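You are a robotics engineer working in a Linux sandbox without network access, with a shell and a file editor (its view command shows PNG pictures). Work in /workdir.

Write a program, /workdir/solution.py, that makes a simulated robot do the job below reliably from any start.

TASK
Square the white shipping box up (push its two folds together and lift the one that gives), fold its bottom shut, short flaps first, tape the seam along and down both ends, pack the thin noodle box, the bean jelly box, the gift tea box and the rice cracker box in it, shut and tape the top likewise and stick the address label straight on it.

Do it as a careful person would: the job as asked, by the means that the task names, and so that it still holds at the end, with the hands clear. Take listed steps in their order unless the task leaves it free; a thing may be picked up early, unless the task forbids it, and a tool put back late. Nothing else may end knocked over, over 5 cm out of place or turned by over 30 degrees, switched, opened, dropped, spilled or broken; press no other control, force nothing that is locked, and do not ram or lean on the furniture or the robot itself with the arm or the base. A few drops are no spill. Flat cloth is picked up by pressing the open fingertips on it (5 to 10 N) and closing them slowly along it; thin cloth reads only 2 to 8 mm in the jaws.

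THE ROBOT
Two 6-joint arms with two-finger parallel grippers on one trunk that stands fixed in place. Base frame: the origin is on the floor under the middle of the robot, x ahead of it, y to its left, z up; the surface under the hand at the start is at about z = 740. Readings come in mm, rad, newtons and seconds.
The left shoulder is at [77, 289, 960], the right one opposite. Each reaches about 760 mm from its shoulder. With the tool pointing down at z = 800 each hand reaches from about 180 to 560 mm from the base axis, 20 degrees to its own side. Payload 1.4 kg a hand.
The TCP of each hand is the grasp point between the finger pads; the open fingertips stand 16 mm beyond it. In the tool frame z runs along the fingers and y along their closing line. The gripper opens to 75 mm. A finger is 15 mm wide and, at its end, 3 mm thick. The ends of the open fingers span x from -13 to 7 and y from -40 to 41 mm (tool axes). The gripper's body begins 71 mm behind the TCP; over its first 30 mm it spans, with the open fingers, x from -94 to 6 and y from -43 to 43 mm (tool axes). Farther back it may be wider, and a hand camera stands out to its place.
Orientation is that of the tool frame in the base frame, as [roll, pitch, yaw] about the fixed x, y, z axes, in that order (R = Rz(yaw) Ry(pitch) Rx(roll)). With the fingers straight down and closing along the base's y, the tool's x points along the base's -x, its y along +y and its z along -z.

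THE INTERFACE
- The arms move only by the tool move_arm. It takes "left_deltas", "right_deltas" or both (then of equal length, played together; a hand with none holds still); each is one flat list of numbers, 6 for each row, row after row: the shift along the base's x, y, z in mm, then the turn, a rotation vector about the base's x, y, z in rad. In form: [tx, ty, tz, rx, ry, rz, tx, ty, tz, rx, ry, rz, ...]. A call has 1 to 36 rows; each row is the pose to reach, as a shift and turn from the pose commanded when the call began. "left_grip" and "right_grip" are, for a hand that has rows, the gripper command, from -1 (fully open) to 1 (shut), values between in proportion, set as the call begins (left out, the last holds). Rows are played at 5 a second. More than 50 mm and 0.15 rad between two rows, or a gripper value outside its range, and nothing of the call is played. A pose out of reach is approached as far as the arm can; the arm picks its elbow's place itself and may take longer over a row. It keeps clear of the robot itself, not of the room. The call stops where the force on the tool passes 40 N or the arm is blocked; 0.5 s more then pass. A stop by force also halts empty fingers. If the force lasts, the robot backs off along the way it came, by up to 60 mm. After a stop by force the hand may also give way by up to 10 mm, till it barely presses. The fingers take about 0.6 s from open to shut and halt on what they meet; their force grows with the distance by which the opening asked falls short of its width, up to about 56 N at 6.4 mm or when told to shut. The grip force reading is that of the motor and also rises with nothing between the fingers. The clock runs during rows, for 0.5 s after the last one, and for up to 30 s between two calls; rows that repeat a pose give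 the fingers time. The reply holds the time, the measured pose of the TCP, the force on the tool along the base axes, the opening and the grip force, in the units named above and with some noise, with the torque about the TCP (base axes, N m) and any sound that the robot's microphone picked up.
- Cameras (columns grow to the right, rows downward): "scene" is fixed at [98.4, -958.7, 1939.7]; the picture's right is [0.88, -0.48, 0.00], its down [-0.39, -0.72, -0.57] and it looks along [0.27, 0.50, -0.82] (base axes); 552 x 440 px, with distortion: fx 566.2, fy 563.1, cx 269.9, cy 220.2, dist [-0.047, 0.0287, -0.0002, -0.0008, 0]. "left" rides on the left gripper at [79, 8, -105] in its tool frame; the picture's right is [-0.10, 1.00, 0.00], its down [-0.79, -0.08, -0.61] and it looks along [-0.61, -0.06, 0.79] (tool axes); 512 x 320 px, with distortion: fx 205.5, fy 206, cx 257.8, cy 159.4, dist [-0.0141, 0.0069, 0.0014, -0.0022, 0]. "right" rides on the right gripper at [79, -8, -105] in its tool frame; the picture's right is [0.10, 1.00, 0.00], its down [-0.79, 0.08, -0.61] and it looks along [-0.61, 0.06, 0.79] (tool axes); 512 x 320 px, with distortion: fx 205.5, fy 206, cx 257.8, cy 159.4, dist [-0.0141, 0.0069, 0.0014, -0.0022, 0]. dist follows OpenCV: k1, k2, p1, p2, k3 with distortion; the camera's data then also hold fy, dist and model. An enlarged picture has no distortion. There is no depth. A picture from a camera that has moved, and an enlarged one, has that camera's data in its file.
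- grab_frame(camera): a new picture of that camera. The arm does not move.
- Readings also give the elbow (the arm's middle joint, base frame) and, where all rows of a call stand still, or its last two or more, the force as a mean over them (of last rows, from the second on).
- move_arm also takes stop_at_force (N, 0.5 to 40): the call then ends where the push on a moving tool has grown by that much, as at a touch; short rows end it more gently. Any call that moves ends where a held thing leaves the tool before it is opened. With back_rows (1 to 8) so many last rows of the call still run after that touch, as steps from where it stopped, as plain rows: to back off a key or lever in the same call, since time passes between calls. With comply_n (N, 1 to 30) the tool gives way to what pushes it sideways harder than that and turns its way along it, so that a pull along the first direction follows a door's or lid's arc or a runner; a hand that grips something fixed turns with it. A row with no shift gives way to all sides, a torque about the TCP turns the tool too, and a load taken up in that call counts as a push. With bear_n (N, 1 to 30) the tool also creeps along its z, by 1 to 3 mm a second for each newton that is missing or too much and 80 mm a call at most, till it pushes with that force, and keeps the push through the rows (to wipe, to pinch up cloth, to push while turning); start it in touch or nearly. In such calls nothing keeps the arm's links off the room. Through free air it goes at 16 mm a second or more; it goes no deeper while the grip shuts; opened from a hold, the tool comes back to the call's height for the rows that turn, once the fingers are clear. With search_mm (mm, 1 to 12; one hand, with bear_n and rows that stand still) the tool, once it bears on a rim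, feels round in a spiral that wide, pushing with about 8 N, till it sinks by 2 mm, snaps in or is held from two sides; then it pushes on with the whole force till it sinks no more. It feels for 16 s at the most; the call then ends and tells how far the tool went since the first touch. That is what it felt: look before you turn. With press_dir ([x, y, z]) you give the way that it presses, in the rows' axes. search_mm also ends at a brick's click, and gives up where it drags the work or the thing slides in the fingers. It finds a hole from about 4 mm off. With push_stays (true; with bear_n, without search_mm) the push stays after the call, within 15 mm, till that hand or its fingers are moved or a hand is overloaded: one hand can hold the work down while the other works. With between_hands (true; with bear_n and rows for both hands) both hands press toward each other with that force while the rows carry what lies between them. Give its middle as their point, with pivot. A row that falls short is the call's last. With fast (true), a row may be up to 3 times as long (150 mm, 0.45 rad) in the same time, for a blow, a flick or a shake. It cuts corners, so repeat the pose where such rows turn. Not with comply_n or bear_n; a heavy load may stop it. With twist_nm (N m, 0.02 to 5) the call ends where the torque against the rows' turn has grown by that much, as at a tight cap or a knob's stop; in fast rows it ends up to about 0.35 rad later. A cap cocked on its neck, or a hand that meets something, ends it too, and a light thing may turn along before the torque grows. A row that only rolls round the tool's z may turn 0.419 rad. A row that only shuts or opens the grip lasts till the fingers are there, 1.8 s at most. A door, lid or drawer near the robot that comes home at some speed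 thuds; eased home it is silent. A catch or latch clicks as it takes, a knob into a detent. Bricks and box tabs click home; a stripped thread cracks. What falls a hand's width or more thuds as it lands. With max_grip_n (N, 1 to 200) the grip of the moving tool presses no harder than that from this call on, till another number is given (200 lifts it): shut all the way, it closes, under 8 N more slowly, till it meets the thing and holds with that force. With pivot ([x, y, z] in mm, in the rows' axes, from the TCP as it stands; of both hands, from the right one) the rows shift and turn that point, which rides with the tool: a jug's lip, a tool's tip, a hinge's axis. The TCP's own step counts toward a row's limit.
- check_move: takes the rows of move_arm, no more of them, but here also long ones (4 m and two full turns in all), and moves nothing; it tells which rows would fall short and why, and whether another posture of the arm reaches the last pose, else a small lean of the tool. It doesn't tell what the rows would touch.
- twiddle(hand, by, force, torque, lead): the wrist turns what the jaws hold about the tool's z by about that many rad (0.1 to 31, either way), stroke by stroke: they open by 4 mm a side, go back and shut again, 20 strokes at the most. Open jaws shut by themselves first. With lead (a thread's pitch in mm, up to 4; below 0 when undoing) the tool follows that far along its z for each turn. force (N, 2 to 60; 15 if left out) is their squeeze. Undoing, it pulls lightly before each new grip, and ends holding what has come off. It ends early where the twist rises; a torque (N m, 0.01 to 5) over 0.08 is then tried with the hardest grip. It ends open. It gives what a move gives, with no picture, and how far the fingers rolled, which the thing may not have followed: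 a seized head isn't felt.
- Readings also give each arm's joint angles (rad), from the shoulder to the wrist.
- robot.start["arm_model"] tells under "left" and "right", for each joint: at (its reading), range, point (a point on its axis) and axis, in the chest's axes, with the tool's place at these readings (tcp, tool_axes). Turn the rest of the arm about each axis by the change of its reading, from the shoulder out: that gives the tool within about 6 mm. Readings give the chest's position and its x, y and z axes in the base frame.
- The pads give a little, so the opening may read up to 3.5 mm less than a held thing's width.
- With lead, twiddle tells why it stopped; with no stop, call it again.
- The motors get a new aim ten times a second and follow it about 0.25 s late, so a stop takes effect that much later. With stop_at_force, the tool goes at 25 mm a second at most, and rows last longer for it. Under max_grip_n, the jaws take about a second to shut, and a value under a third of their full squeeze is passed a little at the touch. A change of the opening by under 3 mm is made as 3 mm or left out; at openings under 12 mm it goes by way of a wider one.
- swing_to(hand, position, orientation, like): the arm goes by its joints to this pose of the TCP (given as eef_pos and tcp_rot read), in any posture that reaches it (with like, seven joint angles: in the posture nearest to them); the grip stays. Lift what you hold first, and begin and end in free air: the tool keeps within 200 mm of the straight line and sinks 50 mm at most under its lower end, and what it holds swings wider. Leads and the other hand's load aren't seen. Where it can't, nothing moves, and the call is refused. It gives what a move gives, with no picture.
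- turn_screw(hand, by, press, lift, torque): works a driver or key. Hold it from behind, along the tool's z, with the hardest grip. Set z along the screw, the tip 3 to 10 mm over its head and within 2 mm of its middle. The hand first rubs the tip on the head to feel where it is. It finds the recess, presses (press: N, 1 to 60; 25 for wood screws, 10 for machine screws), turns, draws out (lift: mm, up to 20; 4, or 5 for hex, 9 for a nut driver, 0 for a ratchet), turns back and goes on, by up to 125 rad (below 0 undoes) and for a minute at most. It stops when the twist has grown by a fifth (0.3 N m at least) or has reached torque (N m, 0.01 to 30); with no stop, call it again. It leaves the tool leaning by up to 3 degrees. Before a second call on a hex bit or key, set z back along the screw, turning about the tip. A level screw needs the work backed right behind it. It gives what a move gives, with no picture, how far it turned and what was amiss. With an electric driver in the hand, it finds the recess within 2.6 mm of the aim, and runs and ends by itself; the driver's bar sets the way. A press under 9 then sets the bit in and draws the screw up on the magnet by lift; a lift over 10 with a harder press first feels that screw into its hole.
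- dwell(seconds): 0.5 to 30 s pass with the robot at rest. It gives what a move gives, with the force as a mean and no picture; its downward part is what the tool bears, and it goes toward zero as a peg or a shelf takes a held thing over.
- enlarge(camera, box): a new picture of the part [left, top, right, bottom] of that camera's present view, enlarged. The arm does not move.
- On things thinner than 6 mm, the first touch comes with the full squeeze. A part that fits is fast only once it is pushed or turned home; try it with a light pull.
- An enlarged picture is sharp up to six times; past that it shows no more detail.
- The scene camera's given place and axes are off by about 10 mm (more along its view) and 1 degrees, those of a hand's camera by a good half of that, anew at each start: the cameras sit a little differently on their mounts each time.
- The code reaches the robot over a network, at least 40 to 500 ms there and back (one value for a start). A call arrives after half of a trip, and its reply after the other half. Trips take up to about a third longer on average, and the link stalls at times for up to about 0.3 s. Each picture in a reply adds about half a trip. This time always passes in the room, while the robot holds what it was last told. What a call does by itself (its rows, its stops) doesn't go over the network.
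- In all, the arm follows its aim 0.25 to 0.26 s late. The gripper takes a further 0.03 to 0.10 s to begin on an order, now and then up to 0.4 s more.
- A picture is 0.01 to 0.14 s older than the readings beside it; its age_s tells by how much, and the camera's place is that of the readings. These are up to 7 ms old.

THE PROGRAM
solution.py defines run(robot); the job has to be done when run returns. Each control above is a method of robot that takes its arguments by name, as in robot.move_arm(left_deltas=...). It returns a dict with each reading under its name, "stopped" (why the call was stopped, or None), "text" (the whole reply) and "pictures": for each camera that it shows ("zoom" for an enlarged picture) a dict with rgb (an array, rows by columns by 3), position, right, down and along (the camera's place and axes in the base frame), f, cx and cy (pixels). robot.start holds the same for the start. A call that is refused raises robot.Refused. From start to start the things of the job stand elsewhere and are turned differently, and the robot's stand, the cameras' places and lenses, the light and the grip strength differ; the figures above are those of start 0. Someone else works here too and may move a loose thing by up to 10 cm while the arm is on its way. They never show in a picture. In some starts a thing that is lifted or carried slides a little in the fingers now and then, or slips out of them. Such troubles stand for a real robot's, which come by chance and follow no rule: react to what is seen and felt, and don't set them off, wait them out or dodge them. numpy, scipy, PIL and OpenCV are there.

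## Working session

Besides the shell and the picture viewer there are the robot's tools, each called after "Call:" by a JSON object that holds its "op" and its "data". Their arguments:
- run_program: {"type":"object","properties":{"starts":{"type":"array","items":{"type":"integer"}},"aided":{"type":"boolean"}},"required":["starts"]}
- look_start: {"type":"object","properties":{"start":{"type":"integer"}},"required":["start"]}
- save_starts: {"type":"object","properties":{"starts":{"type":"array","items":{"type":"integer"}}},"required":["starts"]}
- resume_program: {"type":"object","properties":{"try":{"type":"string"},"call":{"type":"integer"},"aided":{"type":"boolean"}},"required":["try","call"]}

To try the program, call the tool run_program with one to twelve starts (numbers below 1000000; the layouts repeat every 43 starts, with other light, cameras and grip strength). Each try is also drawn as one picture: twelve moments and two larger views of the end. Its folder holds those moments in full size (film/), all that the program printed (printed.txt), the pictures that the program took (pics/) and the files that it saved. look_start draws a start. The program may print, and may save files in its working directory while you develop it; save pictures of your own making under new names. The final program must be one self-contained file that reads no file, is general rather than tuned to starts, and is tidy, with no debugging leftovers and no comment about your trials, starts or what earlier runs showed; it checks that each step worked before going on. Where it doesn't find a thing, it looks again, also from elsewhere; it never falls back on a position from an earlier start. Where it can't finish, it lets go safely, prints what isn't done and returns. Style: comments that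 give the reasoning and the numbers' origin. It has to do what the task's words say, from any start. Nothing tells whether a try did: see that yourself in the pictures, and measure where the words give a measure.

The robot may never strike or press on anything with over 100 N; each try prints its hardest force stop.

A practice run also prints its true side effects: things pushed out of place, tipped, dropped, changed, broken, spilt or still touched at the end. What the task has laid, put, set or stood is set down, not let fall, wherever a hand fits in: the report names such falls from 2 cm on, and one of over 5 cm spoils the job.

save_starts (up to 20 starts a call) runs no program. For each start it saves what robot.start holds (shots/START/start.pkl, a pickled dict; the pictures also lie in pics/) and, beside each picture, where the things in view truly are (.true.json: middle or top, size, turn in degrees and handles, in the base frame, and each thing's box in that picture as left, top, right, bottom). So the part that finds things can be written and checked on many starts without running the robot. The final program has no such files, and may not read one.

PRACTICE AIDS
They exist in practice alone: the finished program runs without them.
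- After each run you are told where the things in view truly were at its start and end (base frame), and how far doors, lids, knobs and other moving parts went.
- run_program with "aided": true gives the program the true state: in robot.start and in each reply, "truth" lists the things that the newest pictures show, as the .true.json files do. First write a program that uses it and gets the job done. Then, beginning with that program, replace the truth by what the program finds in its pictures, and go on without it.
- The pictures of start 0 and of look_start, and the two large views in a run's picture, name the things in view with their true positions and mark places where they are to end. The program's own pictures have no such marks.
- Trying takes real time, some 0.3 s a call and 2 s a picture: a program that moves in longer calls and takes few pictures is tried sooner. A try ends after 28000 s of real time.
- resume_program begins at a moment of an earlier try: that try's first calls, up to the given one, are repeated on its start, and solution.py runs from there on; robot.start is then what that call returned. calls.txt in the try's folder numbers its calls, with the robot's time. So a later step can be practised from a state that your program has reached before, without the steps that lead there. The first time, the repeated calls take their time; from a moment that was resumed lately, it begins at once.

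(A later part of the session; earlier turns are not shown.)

```bash
cd /workdir; cat src/survey.py; cat src/vision.py | head -200
```

```text
from vision import *

# ---------------------------------------------------------------- the job

# Joint angles (degrees) at which a hand is out of the other's way and its camera shows the working place.
WATCH = {'left': (-15, -20, 95, 70, 70, -45), 'right': (-55, 10, 85, 70, 45, -100)}
# Postures, all 120 mm or more over the table, that turn every joint widely and between them show the whole table.
TOUR = {'left': [(-65, 5, 115, 45, 40, -100), (10, 25, 145, -60, 55, -80), (10, 10, 115, -10, 45, -85), (5, -20, 150, 10, 90, -45),
                 (40, 0, 125, 40, 130, -100), (25, 20, 95, 55, 120, -70), (10, 50, 25, 70, 85, -60), (10, 50, 60, 70, 50, -20),
                 (10, 5, 135, 15, 35, 70), (10, 15, 120, 70, 70, 15), (-50, 30, 105, 75, 55, -35), (5, 20, 110, 75, 40, -95)],
        'right': [(-35, 15, 160, -65, 70, -70), (-35, 0, 160, -50, 55, -70), (-15, 45, 80, 40, 145, -90), (-15, 15, 100, 60, 130, -95),
                  (50, 20, 120, 70, 110, -15), (55, 35, 100, 35, 145, -100), (50, -5, 150, -10, 135, 90), (30, 35, 75, 75, 105, 90),
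                  (-50, 20, 130, 75, 45, 65), (-30, 30, 100, 65, 50, 95), (-20, 15, 130, 65, 35, -55), (-45, 45, 70, 60, 35, -95)]}

# Further postures from which to look for a thing that the hands at rest do not see.
ASIDE = {'left': [(10, -15, 85, 65, 100, -50), (10, 25, 60, 70, 70, -20)], 'right': [(-25, -10, 75, 65, 80, -85), (-45, 30, 50, 70, 100, 0)]}


class Block:
    """Something box-shaped on the table. u is its long axis, v = z x u."""

    def __init__(self, pose, size):
        self.pose, self.c, self.yaw, self.size = vec(*pose[:3]), vec(pose[0], pose[1], TABLE), pose[2], vec(*size)
        self.u, self.v = turn(Z, self.yaw).T[:2]

    def at(self, along, across=0.0, up=0.0):
        """A point measured from the middle of the top."""
        return self.c + along * self.u + across * self.v + (self.size[2] + up) * Z

    def distance(self, points):
        d = np.abs((points - self.c) @ np.c_[self.u, self.v, Z]) - self.size * [0.5, 0.5, 1]
        return np.linalg.norm(np.maximum(d, 0), axis=-1) + np.minimum(d.max(-1), 0)

    def outline(self):
        s = np.linspace(-0.5, 0.5, 11)
        rim = np.array([(a, b) for a in s for b in s if max(abs(a), abs(b)) == 0.5]) * self.size[:2]
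        return self.c + rim @ np.array([self.u, self.v])


class Survey(Robot):
    def look(self, *hands):
        views = []
        for h in hands or HANDS:
            picture = self.call('grab_frame', camera=h)['pictures'][h]
            views.append(View(picture, h, self.arm, {k: self.joints(k) for k in HANDS}, {k: self.gap(k) for k in HANDS}))
        return views

    def rest(self, *hands):
        hands = hands or HANDS
        self.swing(**{h: np.radians(WATCH[h]) for h in hands}, hold=1, grip={h: 1 for h in hands})

    def tour(self):
        views = []
        for h in HANDS:
            for posture in TOUR[h]:
                self.swing(**{h: np.radians(posture)}, hold=2)
                views += self.look(h)
            self.rest(h)
        return views

    def survey(self):
        """Calibrates the arms on the flat carton and finds everything on the table."""
        self.rest()
        for _ in range(3):                      # again if the carton was moved meanwhile
            views = self.look()
            wide = lambda view: search(FLAT, [view], grid((420, -180), 260, 14), range(-135, -44, 6), slack=9)
            first = max((best_match(FLAT, [view], wide(view), **UNCALIBRATED) for view in views), key=lambda m: m.score)
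            views += self.tour()
            pose, agreed = calibrate(self.arm, views, first.pose[:3])
            if all(sum(view.hand == h for view in agreed) >= 8 for h in HANDS):
                break
        else:
            raise Trouble('the flat carton is not to be seen')
        self.take_stock(pose, views)

    def take_stock(self, flat, views):
        self.flat = flat
        self.edge = table_edge(views, flat)
        self.gun = self.find_gun(views)
        self.label = self.find_label(views)
        self.goods = {name: self.find_item(name, views) for name in GOODS}

    def find(self, what, finder, views, good=0.5):
        """The match that finder(views) gives; where it is not sure, the hands look from elsewhere."""
        for more in (self.look, self.look_aside, None):
            match = finder(views)
            self.note('   find', what, match and (match.pose[:4], match.hits, int(match.seen), round(match.score)))  #dev
            if match and match.hits >= 20 and match.share >= good:
                return match
            if more:
                self.rest()
                views = more()
        raise Trouble(f'{what} is not to be seen')

    def look_aside(self):
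        views = self.look()
        for h in HANDS:
            for posture in ASIDE[h]:
                self.swing(**{h: np.radians(posture)}, hold=2)
                views += self.look(h)
            self.rest(h)
        return views

    def find_flat(self, views):
        return self.find('the flat carton', lambda views: around(FLAT, views, self.flat, 0.75), views, 0.65).pose[:3]

    def find_gun(self, views, near=None):
        anywhere = lambda views: locate(GUN, views, 40, range(-60, 91, 8), reach=125, allowed=lambda p: p[1] < -330)
        return self.find('the tape gun', lambda views: (near is not None and nearby(GUN, views, near, 0.55)) or anywhere(views), views).pose[:3]

    def find_label(self, views, near=None):
        anywhere = lambda views: locate(LABEL, views, 75, range(-60, 61, 8), RED, 70, lambda p: p[0] > 380 and -250 < p[1] < 330)
        return self.find('the label', lambda views: (near is not None and nearby(LABEL, views, near, 0.55)) or anywhere(views), views).pose[:3]

    def match_item(self, name, views, near=None):
        size, channel = GOODS[name]
        shape = Shape(channel, cuboid(size), 8)
        return ((near is not None and nearby(shape, views, near, 0.55))
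                or locate(shape, views, size[2] / 2, range(0, 180, 12), allowed=lambda p: p[0] > self.edge and p[1] > -330))

    def find_item(self, name, views, near=None):
        return Block(self.find('the ' + name, lambda views: self.match_item(name, views, near), views).pose, GOODS[name][0])

    def check_goods(self, views):
        """Follows the goods that these views show. Returns whether someone has moved one."""
        before = dict(self.goods)
        for name, item in before.items():
            match = self.match_item(name, views, item.pose)
            if match and match.hits >= 20 and match.share >= 0.55:
                self.goods[name] = Block(match.pose, item.size)
        moved = [(name, item.pose, self.goods[name].pose) for name, item in before.items() if np.linalg.norm(self.goods[name].c - item.c) > 6]  #dev
        if moved: self.note('   MOVED', moved)  #dev
        return any(np.linalg.norm(self.goods[name].c - item.c) > 10 for name, item in before.items())

    def find_box(self, *states, guess=None):
        """Finds the carton, and returns which of these states it is in."""
        guess = self.box.pose if guess is None else guess
        finder = lambda views: max((around(state, views, guess, 0.42, state.shears) for state in states), key=lambda match: match.score)
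        self.note('box', truth=True)  #dev
        match = self.find('the carton', finder, self.look(), 0.38)
        self.box, self.shear = Block(match.pose, match.shape.size), match.pose[3]
        return match.shape

    def follow_box(self, shape, hand, spread=(6, 6, 3)):
        """Corrects the carton's place by what a hand sees of it in the midst of its work. Returns the share of the edges found."""
        views, pose = self.look(hand), self.box.pose
        match = best_match(shape, views, [pose] + search(shape, views, grid(pose, 2.5 * max(spread), 3), [pose[2]], 3), spread=spread)
        self.note('   follow', pose, match.pose[:3], match.hits, int(match.seen))  #dev
        if match.hits >= 15 and match.share >= 0.4:
            self.box = Block(match.pose, self.box.size)
        return match.share
from core import *


# ---------------------------------------------------------------- seeing

def colour(hue, width=22.0):
    """A channel that is high where a picture has a strong colour of this hue (degrees)."""
    def channel(rgb):
        r, g, b = np.moveaxis(rgb / (rgb.max(2, keepdims=True) + 15), 2, 0)
        x, y = r - (g + b) / 2, 0.866 * (g - b)
        ahead, beside = x * cosd(hue) + y * sind(hue), y * cosd(hue) - x * sind(hue)
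        return np.maximum(ahead - 0.4 * np.abs(beside) / np.tan(np.radians(width)), 0)
    return channel


def white(rgb):
    """Brightness on a log scale, so that an edge is as strong in any exposure."""
    return np.log(rgb.min(2) + 25)


def dark(rgb):
    return -np.log(rgb.max(2) + 25)


RED, BROWN, GREEN, BLUE, PURPLE = colour(0, 14), colour(28, 16), colour(120, 30), colour(215), colour(272)


class View:
    """A hand camera's picture without its distortion, and where it was truly taken."""

    def __init__(self, picture, hand, arms, joints, gaps):
        self.hand, self.arms, self.joints, self.gaps = hand, arms, joints, gaps
        self.focus, self.centre = vec(picture['f'], picture.get('fy', picture['f'])), vec(picture['cx'], picture['cy'])
        lens = np.array([[self.focus[0], 0, self.centre[0]], [0, self.focus[1], self.centre[1]], [0, 0, 1]])
        flat = lambda image: cv2.undistort(image.astype(np.float32), lens, np.array(picture.get('dist', np.zeros(5)), float))
        self.covered = flat(np.ones(picture['rgb'].shape[:2])) > 0.99
        rgb = cv2.GaussianBlur(flat(picture['rgb']), (0, 0), 0.7)
        grey = rgb[(rgb.min(2) > 0.7 * rgb.max(2)) & (rgb.min(2) > 70)].sum(0) + 1      # table, card and walls
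        self.rgb = (rgb * grey.mean() / grey).astype(np.float32)
        p, R = arms[hand].chain(joints[hand])[:2]
        axes = Rotation.from_matrix(np.c_[picture['right'], picture['down'], picture['along']]).as_matrix()
        self.mount = R.T @ (picture['position'] - p), R.T @ axes
        self.sag = arms[hand].sag(joints[hand])
        self.images = {}
        self.update()

    def image(self, channel):
        if channel not in self.images:
            self.images[channel] = np.float32(channel(self.rgb))
        return self.images[channel]

    def camera(self, error):
        p, R = self.arms[self.hand].true_pose(self.joints[self.hand], error, self.sag)
        return p + R @ (self.mount[0] + self.mount[1] @ error[11:14]), R @ self.mount[1] @ expm(error[14:17])

    def update(self):
        """Takes over the arms' present calibration, and masks out what the robot hides."""
        self.place, self.axes = self.camera(self.arms[self.hand].error)
        hidden = np.uint8(~self.covered)
        for h, arm in self.arms.items():
            for part in arm.parts(self.joints[h], self.gaps[h])[:3 if h == self.hand else None]:
                rim = (part[:, None, :3] + (part[:, 3:, None] + 5) * np.vstack([self.axes.T, -self.axes.T])).reshape(-1, 3)
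                rim = rim[(rim - self.place) @ self.axes[:, 2] > 15]
                if len(rim) > 2:
                    cv2.fillConvexPoly(hidden, cv2.convexHull(np.int32(self.project(rim).clip(-4000, 4000))), 1)
        hidden[[0, -1]] = hidden[:, [0, -1]] = 1
        self.clear = cv2.dilate(hidden, np.ones((5, 5))) == 0

    def project(self, points, camera=None):
        place, axes = camera or (self.place, self.axes)
        local = (points - place) @ axes
        return local[..., :2] / np.maximum(local[..., 2:], 1) * self.focus + self.centre

    def on_level(self, pixels, height):
        """The points at this height that these pixels show."""
        rays = np.c_[(pixels - self.centre) / self.focus, np.ones(len(pixels))] @ self.axes.T
        return self.place + rays * (height - self.place[2]) / np.minimum(rays[:, 2:], -1e-3)

    def index(self, pixels):
        rows, columns = self.clear.shape
        return np.clip(pixels[..., 1] + 0.5, 0, rows - 1).astype(int), np.clip(pixels[..., 0] + 0.5, 0, columns - 1).astype(int)

    def detail(self, p):
        """How well the view shows the surroundings of a place on the table."""
        points = p + np.array([(a, b, 0) for a in (-50, 0, 50) for b in (-50, 0, 50)])
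        sight = p - self.place
        shown = self.clear[self.index(self.project(points))].mean() * (sight @ self.axes[:, 2] > 30)
        return shown ** 2 * abs(sight[2]) / np.linalg.norm(sight) ** 3

    def sample(self, channel, points):
        """The channel's value at these points; nan where the view does not show them."""
        at = self.index(self.project(points))
        return np.where(self.clear[at], self.image(channel)[at], np.nan)

    def edge_distances(self, channel):
        """For each of 16 directions, the distance (px) to the nearest edge that rises that way."""
        dx, dy = (cv2.Sobel(cv2.GaussianBlur(self.image(channel), (0, 0), 0.7), cv2.CV_32F, *d) for d in ((1, 0), (0, 1)))
        edges = (cv2.Canny(np.int16(1000 * dx), np.int16(1000 * dy), 130, 200, L2gradient=True) > 0) & self.clear
        angle = np.degrees(np.arctan2(dy, dx))
        return np.array([cv2.distanceTransform(np.uint8(~(edges & (np.abs(wrap(angle - 22.5 * k)) < 20))), cv2.DIST_L2, 3)
                         for k in range(16)]).clip(0, 99)

    def outline(self, points, along, inward, faces):
        """Where a shape's edge points lie in the picture, their normals there, and which of them can be seen."""
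        pixels = self.project(points)
        step = self.project(points + along) - pixels
        length = np.linalg.norm(step, axis=-1, keepdims=True) + 1e-9
        normal = step[..., ::-1] * [-1, 1] / length
        normal *= np.where(((self.project(points + inward) - pixels) * normal).sum(-1, keepdims=True) < 0, -1, 1)
        sight = self.place - points
        a, b = ((sight * face).sum(-1) > 0 for face in faces)
        seen = (a ^ b) & (sight @ self.axes[:, 2] < -25) & self.clear[self.index(pixels)]
        return pixels, normal, seen

    def edges_near(self, shape, pose, reach):
        """The strongest edge within `reach` px of each of the shape's points: which points, where, normals, strengths, how many are in view."""
        pixels, normal, seen = self.outline(*shape.at(pose))
        steps = np.arange(-reach - 1, reach + 1.01, 0.5)
        lines = pixels[:, None] + steps[:, None] * normal[:, None]
        beside = normal[:, None, ::-1] * [1.5, -1.5]
        image = self.image(shape.channel)
        profile = sum(map_coordinates(image, np.moveaxis(lines + k * beside, 2, 0)[::-1], order=1, mode='nearest') for k in (-1, 0, 1)) / 3
        rise = (profile[:, 2:] - profile[:, :-2]) * self.clear[self.index(lines[:, 1:-1])]
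        peak = (rise[:, 1:-1] >= rise[:, :-2]) & (rise[:, 1:-1] > rise[:, 2:])
        best = np.argmax(peak * rise[:, 1:-1] * np.exp(-(steps[2:-2] / reach) ** 2), 1) + 1
        a, b, c = (rise[np.arange(len(best)), best + k] for k in (-1, 0, 1))
        offset = steps[best + 1] + 0.25 * np.clip((a - c) / np.minimum(a - 2 * b + c, -1e-9), -2, 2)
        found = np.flatnonzero(seen & (b > 0.025) & (b >= np.maximum(a, c)))
        return found, (pixels + offset[:, None] * normal)[found], normal[found], b[found], seen.sum()


class Shape:
    """A thing's edges as points in its own frame, whose origin lies on the table.

    An edge is (start, end, normal of one face, normal of the other, direction into the thing). It is seen where
    just one of the faces looks at the camera, and there the channel rises into the thing."""

    def __init__(self, channel, edges, step, leans=1):
        self.channel, self.leans, rows = channel, leans, []
        for a, b, *directions in np.array(edges, float):
            n = max(1, round(np.linalg.norm(b - a) / step))
            rows += [(a + (b - a) * (k + 0.5) / n, unit(b - a), *directions) for k in range(n)]
        self.rows = np.array(rows).transpose(1, 0, 2)

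    def at(self, pose):
        """pose: x, y, yaw and, if given, shear, height, roll and pitch (mm, degrees)."""
        x, y, yaw, shear, height, roll, pitch = np.r_[pose, np.zeros(7 - len(pose))]
        frame = np.eye(3)
        frame[[0, self.leans], self.leans] = sind(shear), cosd(shear)
        points, along, a, b, inward = self.rows @ (turn(Z, yaw) @ turn(X, roll) @ turn(Y, pitch) @ frame).T
        return points + vec(x, y, TABLE + height), along, inward, (a, b)


def cuboid(size, foot=(0, 0, 0)):
    """The edges of a cuboid whose underside's middle is at `foot`."""
    half, edges = vec(*size) / 2, []
    middle = vec(*foot) + half * Z
    for along, first, second in ((X, Y, Z), (Y, Z, X), (Z, X, Y)):
        for a in (first, -first):
            for b in (second, -second):
                edges.append((middle + (a + b - along) * half, middle + (a + b + along) * half, a, b, -(a + b)))
    return edges


def border(*corners):
    """The edges of a level patch along these corners, which go round it counterclockwise."""
    corners = np.array(corners, float)
    return [(a, b, Z, -Z, unit(cross(Z, b - a))) for a, b in zip(corners, corners[1:])]


def search(shape, views, places, yaws, slack=5.0, shears=(0,)):
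    """The poses of the grid that lay the shape's edges on those of the pictures best, within `slack` px; the best first."""
    places = np.c_[places, np.zeros(len(places))]
    turns = [(yaw, shear) for yaw in yaws for shear in shears]
    scores = np.zeros((len(turns), len(places)))
    for view in views:
        distances = view.edge_distances(shape.channel)
        for score, turned in zip(scores, turns):
            points, *rest = shape.at((0, 0, *turned))
            pixels, normal, seen = view.outline(points + places[:, None], *rest)
            direction = np.rint(np.arctan2(normal[..., 1], normal[..., 0]) * 8 / np.pi).astype(int) % 16
            match = np.maximum(1 - (distances[(direction, *view.index(pixels))] / slack) ** 2, 0)
            score += (seen * (match - 0.3)).sum(1)              # 0.3: what a wrong pose finds by chance
    best = []
    for k in np.argsort(-scores, axis=None)[:400]:
        pose = np.r_[places[k % len(places), :2], turns[k // len(places)]]
        if len(best) < 4 and all(np.abs(pose - other).max() > 17 for other in best):
            best.append(pose)
    return best


def grid(centre, reach, step):
    steps = np.arange(-(reach // step), reach // step + 1) * step
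    return np.array([(centre[0] + a, centre[1] + b) for a in steps for b in steps if np.hypot(a, b) <= reach + step / 2])


class Match:
    """A shape's pose, refined on the pictures. spread: how far each of the pose's numbers may plausibly be off."""

    def __init__(self, shape, views, pose, spread=(15, 15, 8), reaches=(7, 4, 2.5)):
```

```bash
cd /workdir; cat src/vision.py | tail -n +201; cat ed.py d.sh r.sh lg.sh pick.py
```

```text
        self.shape, self.views = shape, views
        free = np.flatnonzero(spread)
        start = np.r_[pose, np.zeros(7 - len(pose))]
        scale = np.eye(7)[free] * np.array(spread)[free, None]
        x = np.zeros(len(free))
        for reach in reaches:
            self.edges = [view.edges_near(shape, start + x @ scale, reach) for view in views]
            x = least_squares(lambda x: np.r_[self.misses(start + x @ scale), x], x, loss='cauchy', f_scale=reach / 3.5, max_nfev=12).x
        self.pose = start + x @ scale
        hit = np.abs(self.misses(self.pose)) < 1.2
        self.hits, self.seen = int(hit.sum()), sum(e[4] for e in self.edges)
        self.share = self.hits / max(self.seen, 1)
        self.score = hit @ np.minimum(np.concatenate([e[3] for e in self.edges]) / 0.07, 1) - 0.3 * self.seen      # shadows have soft edges

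    def misses(self, pose, cameras=None):
        points = self.shape.at(pose)[0]
        return np.concatenate([((view.project(points[found], cameras and cameras[k]) - pixels) * normal).sum(1)
                               for k, (view, (found, pixels, normal, *_)) in enumerate(zip(self.views, self.edges))])


def best_match(shape, views, poses, **options):
    return max((Match(shape, views, pose, **options) for pose in poses), key=lambda match: match.score)


def nearby(shape, views, guess, good, shears=(0,)):
    """The shape within 30 mm and 9 degrees of the guess, if that share of its edges is found there."""
    poses = search(shape, views, grid(guess, 30, 6), guess[2] + np.arange(-9, 10, 3), 4, shears)
    match = best_match(shape, views, poses, spread=(15, 15, 8, max(shears)))
    return match if match.hits >= 20 and match.share >= good else None


def around(shape, views, guess, good, shears=(0,)):
    """The shape near the guess, or else as far from it as a push or a slip may have taken it."""
    wide = lambda: search(shape, views, grid(guess, 170, 10), guess[2] + np.arange(-40, 41, 5), 6)
    return nearby(shape, views, guess, good, shears) or best_match(shape, views, wide(), spread=(15, 15, 8, max(shears)))


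def locate(shape, views, height, yaws, channel=None, reach=45, allowed=lambda p: True):
    """Finds a coloured thing anywhere on the table: patches of its colour tell where to try its shape."""
    spots = []
    for view in views:
        strong = np.uint8((view.image(channel or shape.channel) > 0.2) & view.clear)
        _, _, stats, middles = cv2.connectedComponentsWithStats(cv2.morphologyEx(strong, cv2.MORPH_CLOSE, np.ones((5, 5))))
        for p, area in zip(view.on_level(middles[1:], TABLE + height), stats[1:, cv2.CC_STAT_AREA]):
            if 15 < area < 25000 and 170 < p[0] < 820 and -900 < p[1] < 500 and allowed(p):
                spots.append(p)
    spots, matches = np.array(spots), []
    while len(spots) and len(matches) < 4:
        near = np.linalg.norm(spots - spots[:, None], axis=2) < 35
        group = near[near.sum(1).argmax()]
        p, spots = spots[group].mean(0), spots[~group]
        close = sorted(views, key=lambda view: -view.detail(p))[:4]
        matches.append(best_match(shape, close, search(shape, close, grid(p, reach, 7), yaws, slack=4)))
    return max((m for m in matches if allowed(m.pose)), key=lambda m: m.score, default=None)


def flat_carton():
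    """The flaps of the flat carton's upper layer; the origin lies under the middle of the lower layer's long wall."""
    edges = []
    for left, right, end in ((-117, 47, 133), (53, 287, 137)):
        at = lambda along, across: (along, across, np.interp(along, [-120, 50], [7.5, 13.5]))
        edges += border(at(right, 56), at(right, end), at(left, end), at(left, 56))
        edges += border(at(left, -56), at(left, -end), at(right, -end), at(right, -56))
    return Shape(white, edges, 12)


def panel(middle, a, b, normal):
    """The edges of a rectangle that reaches by a and by b either way from its middle, seen from one side only."""
    return [(middle + side - along, middle + side + along, normal, 0 * Z, -unit(side)) for side, along in ((a, b), (-a, b), (b, a), (-b, a))]


class Carton(Shape):
    """The opened carton as white panels between dark slots and creases.

    axis: the way the tube runs; flaps: at which of its ends (-1, 1) the flaps still stand out."""

    def __init__(self, axis, flaps):
        across = Y + Z - axis
        low, high = (137 if end in flaps else 52.3 for end in (-1, 1))
        self.size = 247 * X + 177 * across + (low + high) * axis
        middle, edges = self.size[2] / 2 * Z + (low - high) / 2 * axis, []
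        for out, along, far, half, hinge in ((X, across, 123.5, 88.5, 47), (across, X, 88.5, 123.5, 50.5)):
            for n in (out, -out):
                edges += panel(middle + far * n, (half - 1) * along, (hinge - 1) * axis, n)
                for end in flaps:
                    edges += panel(middle + far * n + end * (hinge + 43.5) * axis, (half - 6.5) * along, 42.5 * axis, n)
        for end in {-1, 1} - set(flaps):
            edges += panel(middle + end * 52.3 * axis, 117 * X, 87 * across, end * axis)
        self.shears = (-12, 0, 12) if len(flaps) == 2 else (0,)
        super().__init__(white, edges, 16, leans=int(across.argmax()))


FLAT = flat_carton()
TUBE, STANDING, BOTTOM_UP = Carton(Y, (-1, 1)), Carton(Z, (-1, 1)), Carton(Z, (-1,))
LYING, OPEN, SHUT = Carton(Y, (-1,)), Carton(Z, (1,)), Carton(Z, ())
# The gun's blue handle and hub; its x points from the handle to the roller.
GUN = Shape(BLUE, cuboid((128, 22, 32), (-89.5, -18, 13))
            + border(*[(37.5 + 36.5 * cosd(a), 9 + 36.5 * sind(a), 55) for a in range(0, 361, 18)]), 10)
# The white of the label on its feeder; its x points to the red band, which takes the last 14 of its 114 mm.
LABEL = Shape(white, border((43, -38, 75), (43, 38, 75), (-57, 38, 75), (-57, -38, 75), (43, -38, 75)), 8)
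GOODS = {'thin noodle box': ((140, 48, 28), BLUE), 'bean jelly box': ((130, 40, 30), PURPLE),
         'gift tea box': ((100, 52, 40), GREEN), 'rice cracker box': ((90, 54, 40), BROWN)}

# What the makers' figures allow an arm's errors to be (see Arm.error).
ERRORS = np.r_[np.radians([1, 1, 1, 3, 3, 3, 0.7, 1.2]), 4, 3, 2, 5, 5, 7, np.radians([0.5, 0.5, 0.5])]
UNCALIBRATED = dict(spread=(30, 30, 10, 0, 15, 4, 4), reaches=(14, 9, 5, 2.5))


def calibrate(arms, views, guess):
    """Finds both arms' errors, and the flat carton's pose, from views of it. Returns the pose and the views that agree."""
    matches = []
    for view in views:          # at first each view finds the carton by itself, with all six freedoms
        poses = search(FLAT, [view], grid(guess, 90, 12), guess[2] + np.arange(-15, 16, 5), slack=9)
        matches.append(best_match(FLAT, [view], poses[:2], **UNCALIBRATED))
    matches = [m for m in matches if m.share > 0.7 and m.hits > 30]
    if not matches:
        return guess, []
    x = np.r_[np.zeros(34), np.median([m.pose[:3] for m in matches], 0)]
    errors = lambda x: dict(zip(HANDS, x[:34].reshape(2, 17) * ERRORS))

    def misses(x):
        error = errors(x)
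        return np.concatenate([m.misses(x[34:], [m.views[0].camera(error[m.views[0].hand])]) for m in matches])

    for scale in (6, 1.5, 0.8):
        # A view's points err together, so three px count as one standard deviation.
        robust = lambda r: np.sign(r) * scale * np.sqrt(np.log1p((r / scale) ** 2))
        x = least_squares(lambda x: np.r_[robust(misses(x)) / 2, x[:34]], x, max_nfev=12).x
        for h in HANDS:
            arms[h].error = errors(x)[h]
        for view in views:
            view.update()
        matches = [Match(FLAT, [view], x[34:], spread=(1, 1, 0.3), reaches=(scale + 2,)) for view in views]
        matches = [m for m in matches if m.share > 0.6 and m.hits > 15]
        if not matches:
            break
    return x[34:], [m.views[0] for m in matches]


def table_edge(views, flat):
    """The x of the table's near edge, which runs along y: nearer than that, the views show the brown floor."""
    xs = np.arange(120, flat[0], 3.0)
    points = np.array([[(x, y, TABLE) for y in range(-600, 200, 20)] for x in xs])
    brown = np.concatenate([view.sample(BROWN, points) for view in views], 1)
    share = (brown > 0.15).sum(1) / (np.isfinite(brown).sum(1) + 1)
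    return xs[share > 0.25].max(initial=xs[0])
def sub(f,a,b):
    f='/workdir/'+(f if '.' in f else f'src/{f}.py'); s=open(f).read(); assert a in s,(f,a); open(f,'w').write(s.replace(a,b))
def cut(f,a,b,new):
    f='/workdir/'+(f if '.' in f else f'src/{f}.py'); s=open(f).read(); i=s.index(a); j=s.index(b,i) if b else len(s); open(f,'w').write(s[:i]+new+s[j:])
#!/bin/bash
cd /workdir; export OMP_NUM_THREADS=1 OPENBLAS_NUM_THREADS=1; python3 dry2.py 0 1 2 3 4 5 6 7 8 9 > /tmp/m1.txt 2>&1 &
timeout 570 python3 dry2.py 10 11 12 13 14 15 16 17 18 19 > /tmp/m2.txt 2>&1; wait; cat /tmp/m1.txt /tmp/m2.txt | cut -c1-${W:-420}
#!/bin/bash
# r.sh [run] [idx] [cols] [w]
cd /workdir; R=$(ls -d runs/${1:-}* | tail -1); [ "$1" = "-" ] && R=$(ls -d runs/* | tail -1)
sed -e 's/np.int64//g; s/array//g; s/  */ /g; s/[a-z]*T=-*[012] //g; s/backW=[0-9]* //; s/leftW=[0-9]* //; s/fold_short_flaps/fsf/' $R/log.txt | sed -n "/${F:-.}/,\$p" | grep -v "${X:-^$}" | cut -c1-${C:-190} | head -${N:-60}; python3 mont.py $(basename $R) ${2:--} ${3:-4} ${4:-400}
#!/bin/bash
# lg.sh RUN 'regex' : matching log lines of all starts of a run
cd /workdir/runs; for d in $1*; do echo "--- $d"; grep -aE "$2" $d/log.txt | sed -e 's/np.int64//g; s/array//g; s/  */ /g' | cut -c1-${C:-170} | tail -${N:-60}; done
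"""pick.py RUN s:regex[:max] ... -> v/a.png of the shots whose 'cam tag' matches"""
import glob,pickle,cv2,re,sys,os,numpy as np
ims=[]; W=int(os.environ.get('W',400)); K=int(os.environ.get('K',4)); H=W*4//5
for a in sys.argv[2:]:
    s,rx,*n=a.split(':'); P=[pickle.load(open(f,'rb')) for f in sorted(glob.glob(f'/workdir/runs/{sys.argv[1]}_start{s}/shot*.pkl'))]
    P=[p for p in P if re.search(rx,f"{p['cam']} {p['tag']} {p['call']}")]
    if n: P=P[:int(n[0])] if int(n[0])>0 else P[int(n[0]):]
    for p in P:
        h=min(H,W*p['rgb'].shape[0]//p['rgb'].shape[1]); im=np.zeros((H,W,3),np.uint8); im[:h]=cv2.resize(p['rgb'],(W,h),interpolation=cv2.INTER_AREA)[...,::-1]
        cv2.putText(im,f"{s} {p['call']} {p['tag'][-22:]}",(3,14),0,0.5,(0,255,255),1); ims.append(im)
while len(ims)%K: ims.append(ims[0]*0)
cv2.imwrite('/workdir/v/a.png',np.vstack([np.hstack(ims[i:i+K]) for i in range(0,len(ims),K)]))
```

```bash
cd /workdir; ./lg.sh 072 'crease|span|FAILED' ; for s in 1 7; do echo == $s; grep -a crack_open runs/072_start$s/moves.txt | tail -9 | sed 's/  */ /g' | cut -c1-260; done
```

```text
--- 072_start1
[92 173s] crease 750.58 1 -0.4
[95 177s] span 317.96 0.0
FAILED squaring the box Trouble('the right hand cannot reach [ 405. -550. 865.] (-0.07, [-0.66, 1.15, 0.54, 1.61, 1.3, -0.71])') square:290 crack_open:283 move:334 reach:
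--- 072_start12
[92 177s] crease 751.14 1 0.08
[96 187s] span 406.62 14.81
FAILED packing Trouble('stopped in row 5 (right hand): the force on the tool passed its limit at 53 N (the readings are from after the stop); the commanded pose is now th
--- 072_start15
[86 172s] crease 750.8 1 -0.35
[90 182s] span 404.72 14.64
FAILED taping the bottom Trouble('the right hand cannot reach [ 259. -251. 921.] (-0.16, [-0.1, -0.87, 2.74, 0.83, 1.43, 2.22])') <lambda>:236 tape:218 spin:205 move:334 
--- 072_start2
[93 171s] crease 750.05 2 -0.2
[97 181s] span 405.97 16.07
FAILED taping the bottom Trouble('the carton is not to be seen') <lambda>:236 tape:218 spin:207 find_box:140 find:93
--- 072_start3
[98 183s] crease 749.36 3 0.02
[102 193s] span 402.45 16.06
FAILED taping the top Trouble("left hand out of reach, approached as far as the arm can: row 11 (row 11: the arm would meet the robot's body; short by 22.0 mm and 0.07 ra
--- 072_start4
[95 186s] crease 751.61 1 0.26
[99 197s] span 406.5 14.32
FAILED folding the bottom shut Trouble('the left hand cannot reach [ 459. -99. 1002.] (-0.04, [0.57, 1.03, 0.37, 1.21, 0.61, -1.09])') <lambda>:235 shut:136 fold_short_fl
--- 072_start5
[88 188s] crease 750.16 3 0.26
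[92 198s] span 404.69 15.3
FAILED standing it up Trouble('the carton is not to be seen') stand_up:239 tip_over:233 find_box:140 find:93
--- 072_start7
[100 202s] crease 754.73 2 0.24
[104 212s] span 403.34 9.29
FAILED squaring the box Trouble('the right hand cannot reach [ 418. -597. 809.] (-0.06, [-0.8, 1.37, 0.35, 1.6, 1.19, -0.29])') square:290 crack_open:283 move:334 reach:2
== 1
88 168.2 crack_open:258 l tip=[410.5 -91.1 836.3] d=[ 0.8 -0.7 0.4] F=[-8.4 6.5 -0.3] g=0.0 r tip=[ 408. -525.6 836.5] d=[ 2.6 -0.9 2.1] F=[-1.3 0.2 1.4] g=0.0 
89 169.4 crack_open:259 l tip=[411.9 -91.9 764.8] d=[ 1.9 -1.9 4.5] F=[ 3.6 -3.1 1. ] g=0.0 r tip=[ 405.8 -525.5 762.4] d=[ 1. -0.9 2.3] F=[-4.5 2.4 0.4] g=0.0 
90 171.0 crack_open:260 l tip=[406.9 -88.3 740.4] d=[ 0.5 -4.3 11.4] F=[-8.8 6.3 4.5] g=0.0 r tip=[ 405.6 -526.2 742. ] d=[-0.1 -1.3 6.1] F=[-3.9 0.8 3.4] g=0.0 
91 171.9 crack_open:264 r tip=[ 403.2 -522.3 745. ] d=[-2.6 -0.5 -5.8] F=[-2.4 1.3 -1. ] g=0.0 
92 172.7 crack_open:264 r tip=[ 403.2 -522.3 751. ] d=[-1.9 -0.8 -4. ] F=[ 0.7 -2.1 -1.7] g=0.0 
93 174.5 crack_open:270 l tip=[ 409.6 -101.7 740.9] d=[ 4. 6.5 12.7] F=[-3. 2.9 2.6] g=0.0 
94 175.7 crack_open:272 l tip=[ 408.6 -109.5 742.2] d=[ 4.7 11. 3.8] F=[ 5.1 -0.3 2.2] g=0.0 r tip=[ 402.5 -515.5 753.9] d=[ 1.3 -23.4 -2.9] F=[ 0.6 -4.8 0.4] g=0.0 
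95 177.1 crack_open:273 l tip=[ 398.9 -143. 751.7] d=[-1.8 2. 1.3] F=[-7.8 6.7 3. ] g=0.0 r tip=[ 396. -460.6 767.6] d=[-0.1 -1.4 1.8] F=[ 1.2 -0.7 -0.7] g=0.0 
97 179.2 crack_open:282 l tip=[ 406.2 -120.7 741. ] d=[ 0.5 -8.7 7.6] F=[-9. 5.3 1.5] g=0.0 r tip=[ 403.5 -491.6 799.7] d=[ 0.3 2.9 -2. ] F=[-9.6 6.9 0.2] g=0.0 
== 7
97 199.1 crack_open:260 l tip=[ 412. -147.7 740.7] d=[ 1.7 -3.6 12.4] F=[-0.2 0. 3.3] g=0.0 r tip=[ 422.6 -587.8 746.1] d=[ 1.4 -2.7 10.5] F=[ 4.3 -5.7 6. ] g=0.0 
98 200.4 crack_open:264 r tip=[ 418.7 -583.6 750.2] d=[-2. -0.9 -4.8] F=[ 9.5 -8.8 -1.8] g=0.0 
99 201.3 crack_open:264 r tip=[ 419.5 -581.3 753.1] d=[-1.8 1.3 -5.5] F=[-5.3 5.5 -1.5] g=0.0 
100 202.1 crack_open:264 r tip=[ 419.2 -581.1 754.5] d=[-1.8 1.1 -5.3] F=[-7.2 7.1 0.6] g=0.0 
101 204.0 crack_open:270 l tip=[ 413.7 -155. 740.7] d=[ 3.6 12.3 13.3] F=[-4.3 8.5 5.5] g=0.0 
102 205.3 crack_open:272 l tip=[ 413.8 -171.1 742.9] d=[ 4.9 10.2 4.7] F=[ 1.3 -0.5 3.3] g=0.0 r tip=[ 421.2 -577.4 755.9] d=[ 3.1 -23.4 -7.3] F=[ 4.6 -9.6 -1. ] g=0.0 
103 206.8 crack_open:273 l tip=[ 413.6 -172.7 744.1] d=[ 8.8 34.4 -9.2] F=[-2.1 10.6 4. ] g=0.0 r tip=[ 422.2 -575.8 755.7] d=[ 5.4 -50.5 -9.3] F=[ 5.4 -14.1 0.4] g=0.0 
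104 212.2 crack_open:277 l tip=[ 409.3 -176.3 742.6] d=[ 4.6 30.4 -10.4] F=[0. 6.4 1.4] g=0.0 r tip=[ 432.5 -559.1 833.2] d=[ 7.7 -50. -6.3] F=[ 6. -15. 3.3] g=0.0 
106 214.7 crack_open:282 l tip=[ 409. -173.6 740.9] d=[ 0.2 -0.7 7.9] F=[ 0.1 -0.5 1.9] g=0.0 r tip=[ 423.1 -573.6 799.4] d=[ 3.1 -17.5 -2.3] F=[-7.6 6.2 -0.3] g=0.0 
```

```bash
cd /workdir; python3 - <<'E'
import re,glob,numpy as np
for d in sorted(glob.glob('runs/07[2]_start*'))+sorted(glob.glob('runs/06[5-7]_start*')):
    try: L=[l for l in open(d+'/moves.txt') if 'crack_open' in l]
    except: continue
    if not L: continue
    out=[];l=r=None
    for x in L:
        m={h:np.array(v.split(),float) for h,v in re.findall(r'([lr]) tip=\[([^\]]*)\]',x)}
        l=m.get('l',l); r=m.get('r',r)
        out.append((x.split()[2].split(':')[1],l.copy(),r.copy()))
    t=[o for o in out][2]
    print(d[5:],'touch %.1f'%t[2][2],' '.join(f"{o[0]}:{np.linalg.norm(o[1]-o[2]):.0f}/{o[2][2]-t[2][2]:.1f}/{o[1][2]-t[1][2]:.0f}" for o in out[3:12]))
E
```

```text
072_start1 touch 742.0 264:434/3.0/0 264:434/9.0/0 270:421/9.0/0 272:406/11.9/2 273:318/25.6/11 282:376/57.7/1
072_start12 touch 742.5 264:435/4.0/0 264:435/8.6/0 270:423/8.6/1 272:410/9.1/0 273:407/10.7/1 277:392/93.5/1
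072_start15 touch 742.2 264:437/3.7/0 264:437/8.9/0 270:420/8.9/2 272:409/11.1/2 273:405/12.5/2 277:390/95.6/2
072_start2 touch 741.5 264:434/4.1/0 264:434/7.7/0 264:434/8.8/0 270:422/8.8/-0 272:410/9.2/1 273:406/10.7/1 277:390/96.3/2
072_start3 touch 740.8 264:437/5.8/0 264:437/7.9/0 264:437/7.9/0 264:437/8.5/0 270:422/8.5/-1 272:406/9.8/-0 273:403/11.6/1 277:386/96.5/0
072_start4 touch 743.0 264:435/4.2/0 264:435/8.4/0 270:424/8.4/1 272:409/9.8/3 273:407/9.1/3 277:392/93.0/1
072_start5 touch 741.6 264:436/4.1/0 264:436/7.9/0 264:436/7.9/0 264:436/8.3/0 270:429/8.3/3 272:409/10.6/2 273:405/11.1/3 277:389/94.8/3
072_start7 touch 746.1 264:436/4.1/0 264:434/7.0/0 264:434/8.4/0 270:426/8.4/0 272:407/9.8/2 273:403/9.6/3 277:394/87.1/2 282:405/53.3/0
065_start11 touch 741.0 271:433/3.2/0 271:434/7.5/0 271:436/9.2/0 271:436/9.2/0 271:435/9.2/0 271:435/9.0/0 277:422/9.0/1 279:409/9.1/2 280:407/11.7/2
065_start7 touch 744.4 271:437/3.7/0 271:438/9.5/0 271:438/9.5/0 271:438/9.4/0 271:438/9.4/0 271:438/9.4/0 271:438/9.3/0 271:438/9.3/0 277:428/9.3/1
067_start0 touch 741.2 266:434/5.4/0 266:434/7.5/0 266:434/9.2/0 266:434/9.1/0 272:427/9.1/-2 274:413/10.2/0 275:409/10.6/1 279:392/97.4/0
067_start11 touch 739.8 266:434/3.0/0 266:434/8.4/0 272:425/8.4/-1 274:409/10.1/1 275:406/12.7/0 279:390/97.8/0
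067_start4 touch 743.2 266:436/4.3/0 266:437/8.4/0 272:426/8.4/-0 274:411/11.0/1 275:407/8.2/1 279:392/93.9/2
067_start9 touch 741.8 266:437/4.6/0 266:437/7.6/0 266:437/8.8/0 272:429/8.8/-1 274:410/9.9/2 275:406/11.8/3 279:391/95.9/1
```

```bash
cd /workdir; cat > tum.py <<'E'
import re,glob,numpy as np,sys
for d in sorted(sum((glob.glob(f'runs/{a}*') for a in sys.argv[1:]),[])):
    try: L=[l for l in open(d+'/moves.txt') if 'tumble' in l]
    except: continue
    if not L: continue
    out=[];l=r=None
    for x in L:
        m={h:np.array(v.split(),float) for h,v in re.findall(r'([lr]) tip=\[([^\]]*)\]',x)}
        l=m.get('l',l); r=m.get('r',r)
        if l is not None and r is not None: out.append((x.split()[2].split(':')[1],l.copy(),r.copy()))
    print(d[5:],' '.join(f"{o[0]}:{np.linalg.norm((o[1]-o[2])[:2]):.0f}/z{o[2][2]-o[1][2]:+.0f}/x{o[2][0]-o[1][0]:+.0f}" for o in out[2:11] if np.linalg.norm((o[1]-o[2])[:2])<285))
E
python3 tum.py 072 067; grep -a -A3 -E "over$|find the carton" runs/072_start5/log.txt | cut -c1-200 | sed 's/  */ /g' | head -30
```

```text
067_start0 330:271/z+7/x+23 330:269/z+5/x+24 330:269/z+6/x+26 331:252/z+6/x+25 332:247/z+8/x+24 334:247/z+2/x+3 336:247/z-0/x+3
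067_start11 330:270/z+6/x-4 330:271/z+7/x-1 330:271/z+8/x-1 331:250/z+4/x+1 332:246/z+3/x-2 334:246/z+0/x-1 336:247/z-3/x+0
067_start4 330:270/z+5/x+2 330:270/z+8/x+6 330:273/z+8/x+8 331:251/z+7/x+7 332:247/z+6/x+4 334:246/z+0/x-2 336:246/z+0/x-2
067_start9 330:270/z+6/x+6 330:271/z+8/x+9 330:271/z+9/x+8 331:251/z+6/x+11 332:247/z+8/x+9 334:247/z+2/x+2 336:247/z-2/x+0
072_start12 329:269/z+5/x-3 329:274/z+5/x+0 329:271/z+3/x-1 330:252/z+4/x+2 331:248/z+5/x-0 333:246/z+2/x-2 335:247/z-3/x-3
072_start15 329:270/z+5/x+4 330:250/z+2/x+4 331:245/z+2/x+1 333:245/z+3/x-1 335:244/z-2/x-2
072_start2 329:270/z+3/x+0 329:270/z+6/x+6 329:270/z+5/x+4 330:252/z+4/x+6 331:248/z+3/x+4 333:248/z+3/x-2 335:246/z-2/x-0
072_start3 329:271/z+3/x+3 329:271/z+3/x+3 329:272/z+3/x+3 330:249/z+3/x+4 331:245/z+2/x-1 333:244/z-1/x-2 335:244/z+0/x-2
072_start4 329:272/z+4/x+4 330:250/z+1/x+4 331:246/z+1/x+1 333:246/z+3/x-1 335:245/z-1/x-0
072_start5 329:272/z+4/x-2 330:249/z+1/x-2 331:244/z+2/x-3 333:199/z-5/x-7 335:198/z-14/x-8 328:274/z+5/x-16
[97 212s] over
 ang backB=0 backT=0 backW=45 frontB=0 frontT=0 leftW=135 rightB=-0 rightT=-0 rightW=135 ('box', [427.0, -250.0, 742.0], -90.0, 0)
[101 222s] box
 ang backB=0 backT=0 backW=96 frontB=0 rightB=-0 rightT=-0 rightW=84 ('box', [427.0, -250.0, 742.0], -90.0, 0)
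[104 222s] find the carton (array([ 441.7, -252. , -90.5, 5.2]), 200, 400, 42)
## checkpoint s2 call 104 t 222.1
== 3 standing it up
[109 234s] pinch
--
[119 248s] find the carton (array([ 428.9, -203.8, -93.6, 16.4]), 183, 396, 28)
[124 264s] pinch
 ang backB=0 backT=0 backW=167 frontB=1 leftB=0 leftW=13 rightB=0 rightT=0 rightW=13 ('box', [495.0, -123.0, 742.0], -113.0, 0)
 true box [ 462.5 -199.5 762. ] -113.3
--
[134 279s] find the carton (array([ 364.1, -232.4, -92.4, -1.6]), 80, 271, -10)
[137 290s] find the carton (array([ 363.9, -236.9, -92.3, -1.7]), 69, 270, -15)
[150 320s] find the carton (array([ 324.1, -193. , -111. , -3.8]), 28, 253, -52)
FAILED standing it up Trouble('the carton is not to be seen') stand_up:239 tip_over:233 find_box:140 find:93
[150 320s] end
 ang backB=0 backT=0 backW=163 rightB=0 rightT=0 rightW=17 ('box', [495.0, -123.0, 742.0], -113.0, 0)
```

```bash
cd /workdir; for d in runs/072_*; do echo $d; grep -a -B4 "checkpoint s2" $d/log.txt | grep -aE "find|ang" | sed -e "s/.*rightW=/W=/; s/  */ /g; s/array//" | tr '\n' ' '; echo; done; sed -n '/== 3/,/124 264/p' runs/072_start5/log.txt | sed 's/  */ /g' | cut -c1-200; python3 pick.py 072 '5:scene.* (97|9[89]|10[0-9]|11[0-9])$' '5:(left|right).* 10[0-4]$'
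```

```text
runs/072_start1

runs/072_start12
W=135 ('box', [399.0, -234.0, 742.0], -91.0, 0) W=82 ('box', [399.0, -233.0, 742.0], -91.0, 0) [108 208s] find the carton (([ 405.7, -228.9, -90.1, 7.3]), 241, 431, 71) 
runs/072_start15
W=135 ('box', [399.0, -228.0, 742.0], -90.0, 0) W=83 ('box', [399.0, -228.0, 742.0], -90.0, 0) [102 204s] find the carton (([ 405.7, -221.9, -89.6, 7.1]), 227, 432, 56) 
runs/072_start2
W=135 ('box', [390.0, -239.0, 742.0], -88.0, 1)  ang backB=0 backT=-1 backW=98 frontB=1 rightB=-0 ('box', [390.0, -238.0, 742.0], -88.0, 0) [109 202s] find the carton (([ 385.4, -242.6, -89.2, 7.7]), 174, 404, 26) 
runs/072_start3
W=135 ('box', [407.0, -230.0, 742.0], -89.0, 0) W=82 ('box', [407.0, -229.0, 742.0], -89.0, 0) [114 215s] find the carton (([ 398.2, -229. , -89.3, 7.3]), 244, 432, 71) 
runs/072_start4
W=135 ('box', [437.0, -288.0, 742.0], -89.0, 0) W=83 ('box', [438.0, -287.0, 742.0], -89.0, 0) [111 218s] find the carton (([ 419.7, -290.9, -89.2, 6.2]), 256, 416, 80) 
runs/072_start5
W=135 ('box', [427.0, -250.0, 742.0], -90.0, 0) W=84 ('box', [427.0, -250.0, 742.0], -90.0, 0) [104 222s] find the carton (([ 441.7, -252. , -90.5, 5.2]), 200, 400, 42) 
runs/072_start7

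== 3 standing it up
[109 234s] pinch
 ang backB=0 backW=98 frontB=0 leftB=0 leftT=1 leftW=82 rightB=-0 rightT=-0 rightW=82 ('box', [428.0, -245.0, 742.0], -90.0, 0)
 true box [ 428.5 -256.5 828.5] -90.2
[111 239s] top
 ang backB=0 backT=0 backW=128 frontB=1 leftB=0 leftW=52 rightB=-0 rightT=-0 rightW=52 ('box', [386.0, -219.0, 813.0], -92.0, 26)
 true box [ 400.5 -242.5 895.5] -92.3
[116 248s] box
 ang backB=0 backT=0 backW=107 rightB=-0 rightT=-0 rightW=73 ('box', [415.0, -203.0, 742.0], -92.0, 0)
[119 248s] find the carton (array([ 428.9, -203.8, -93.6, 16.4]), 183, 396, 28)
[124 264s] pinch
```

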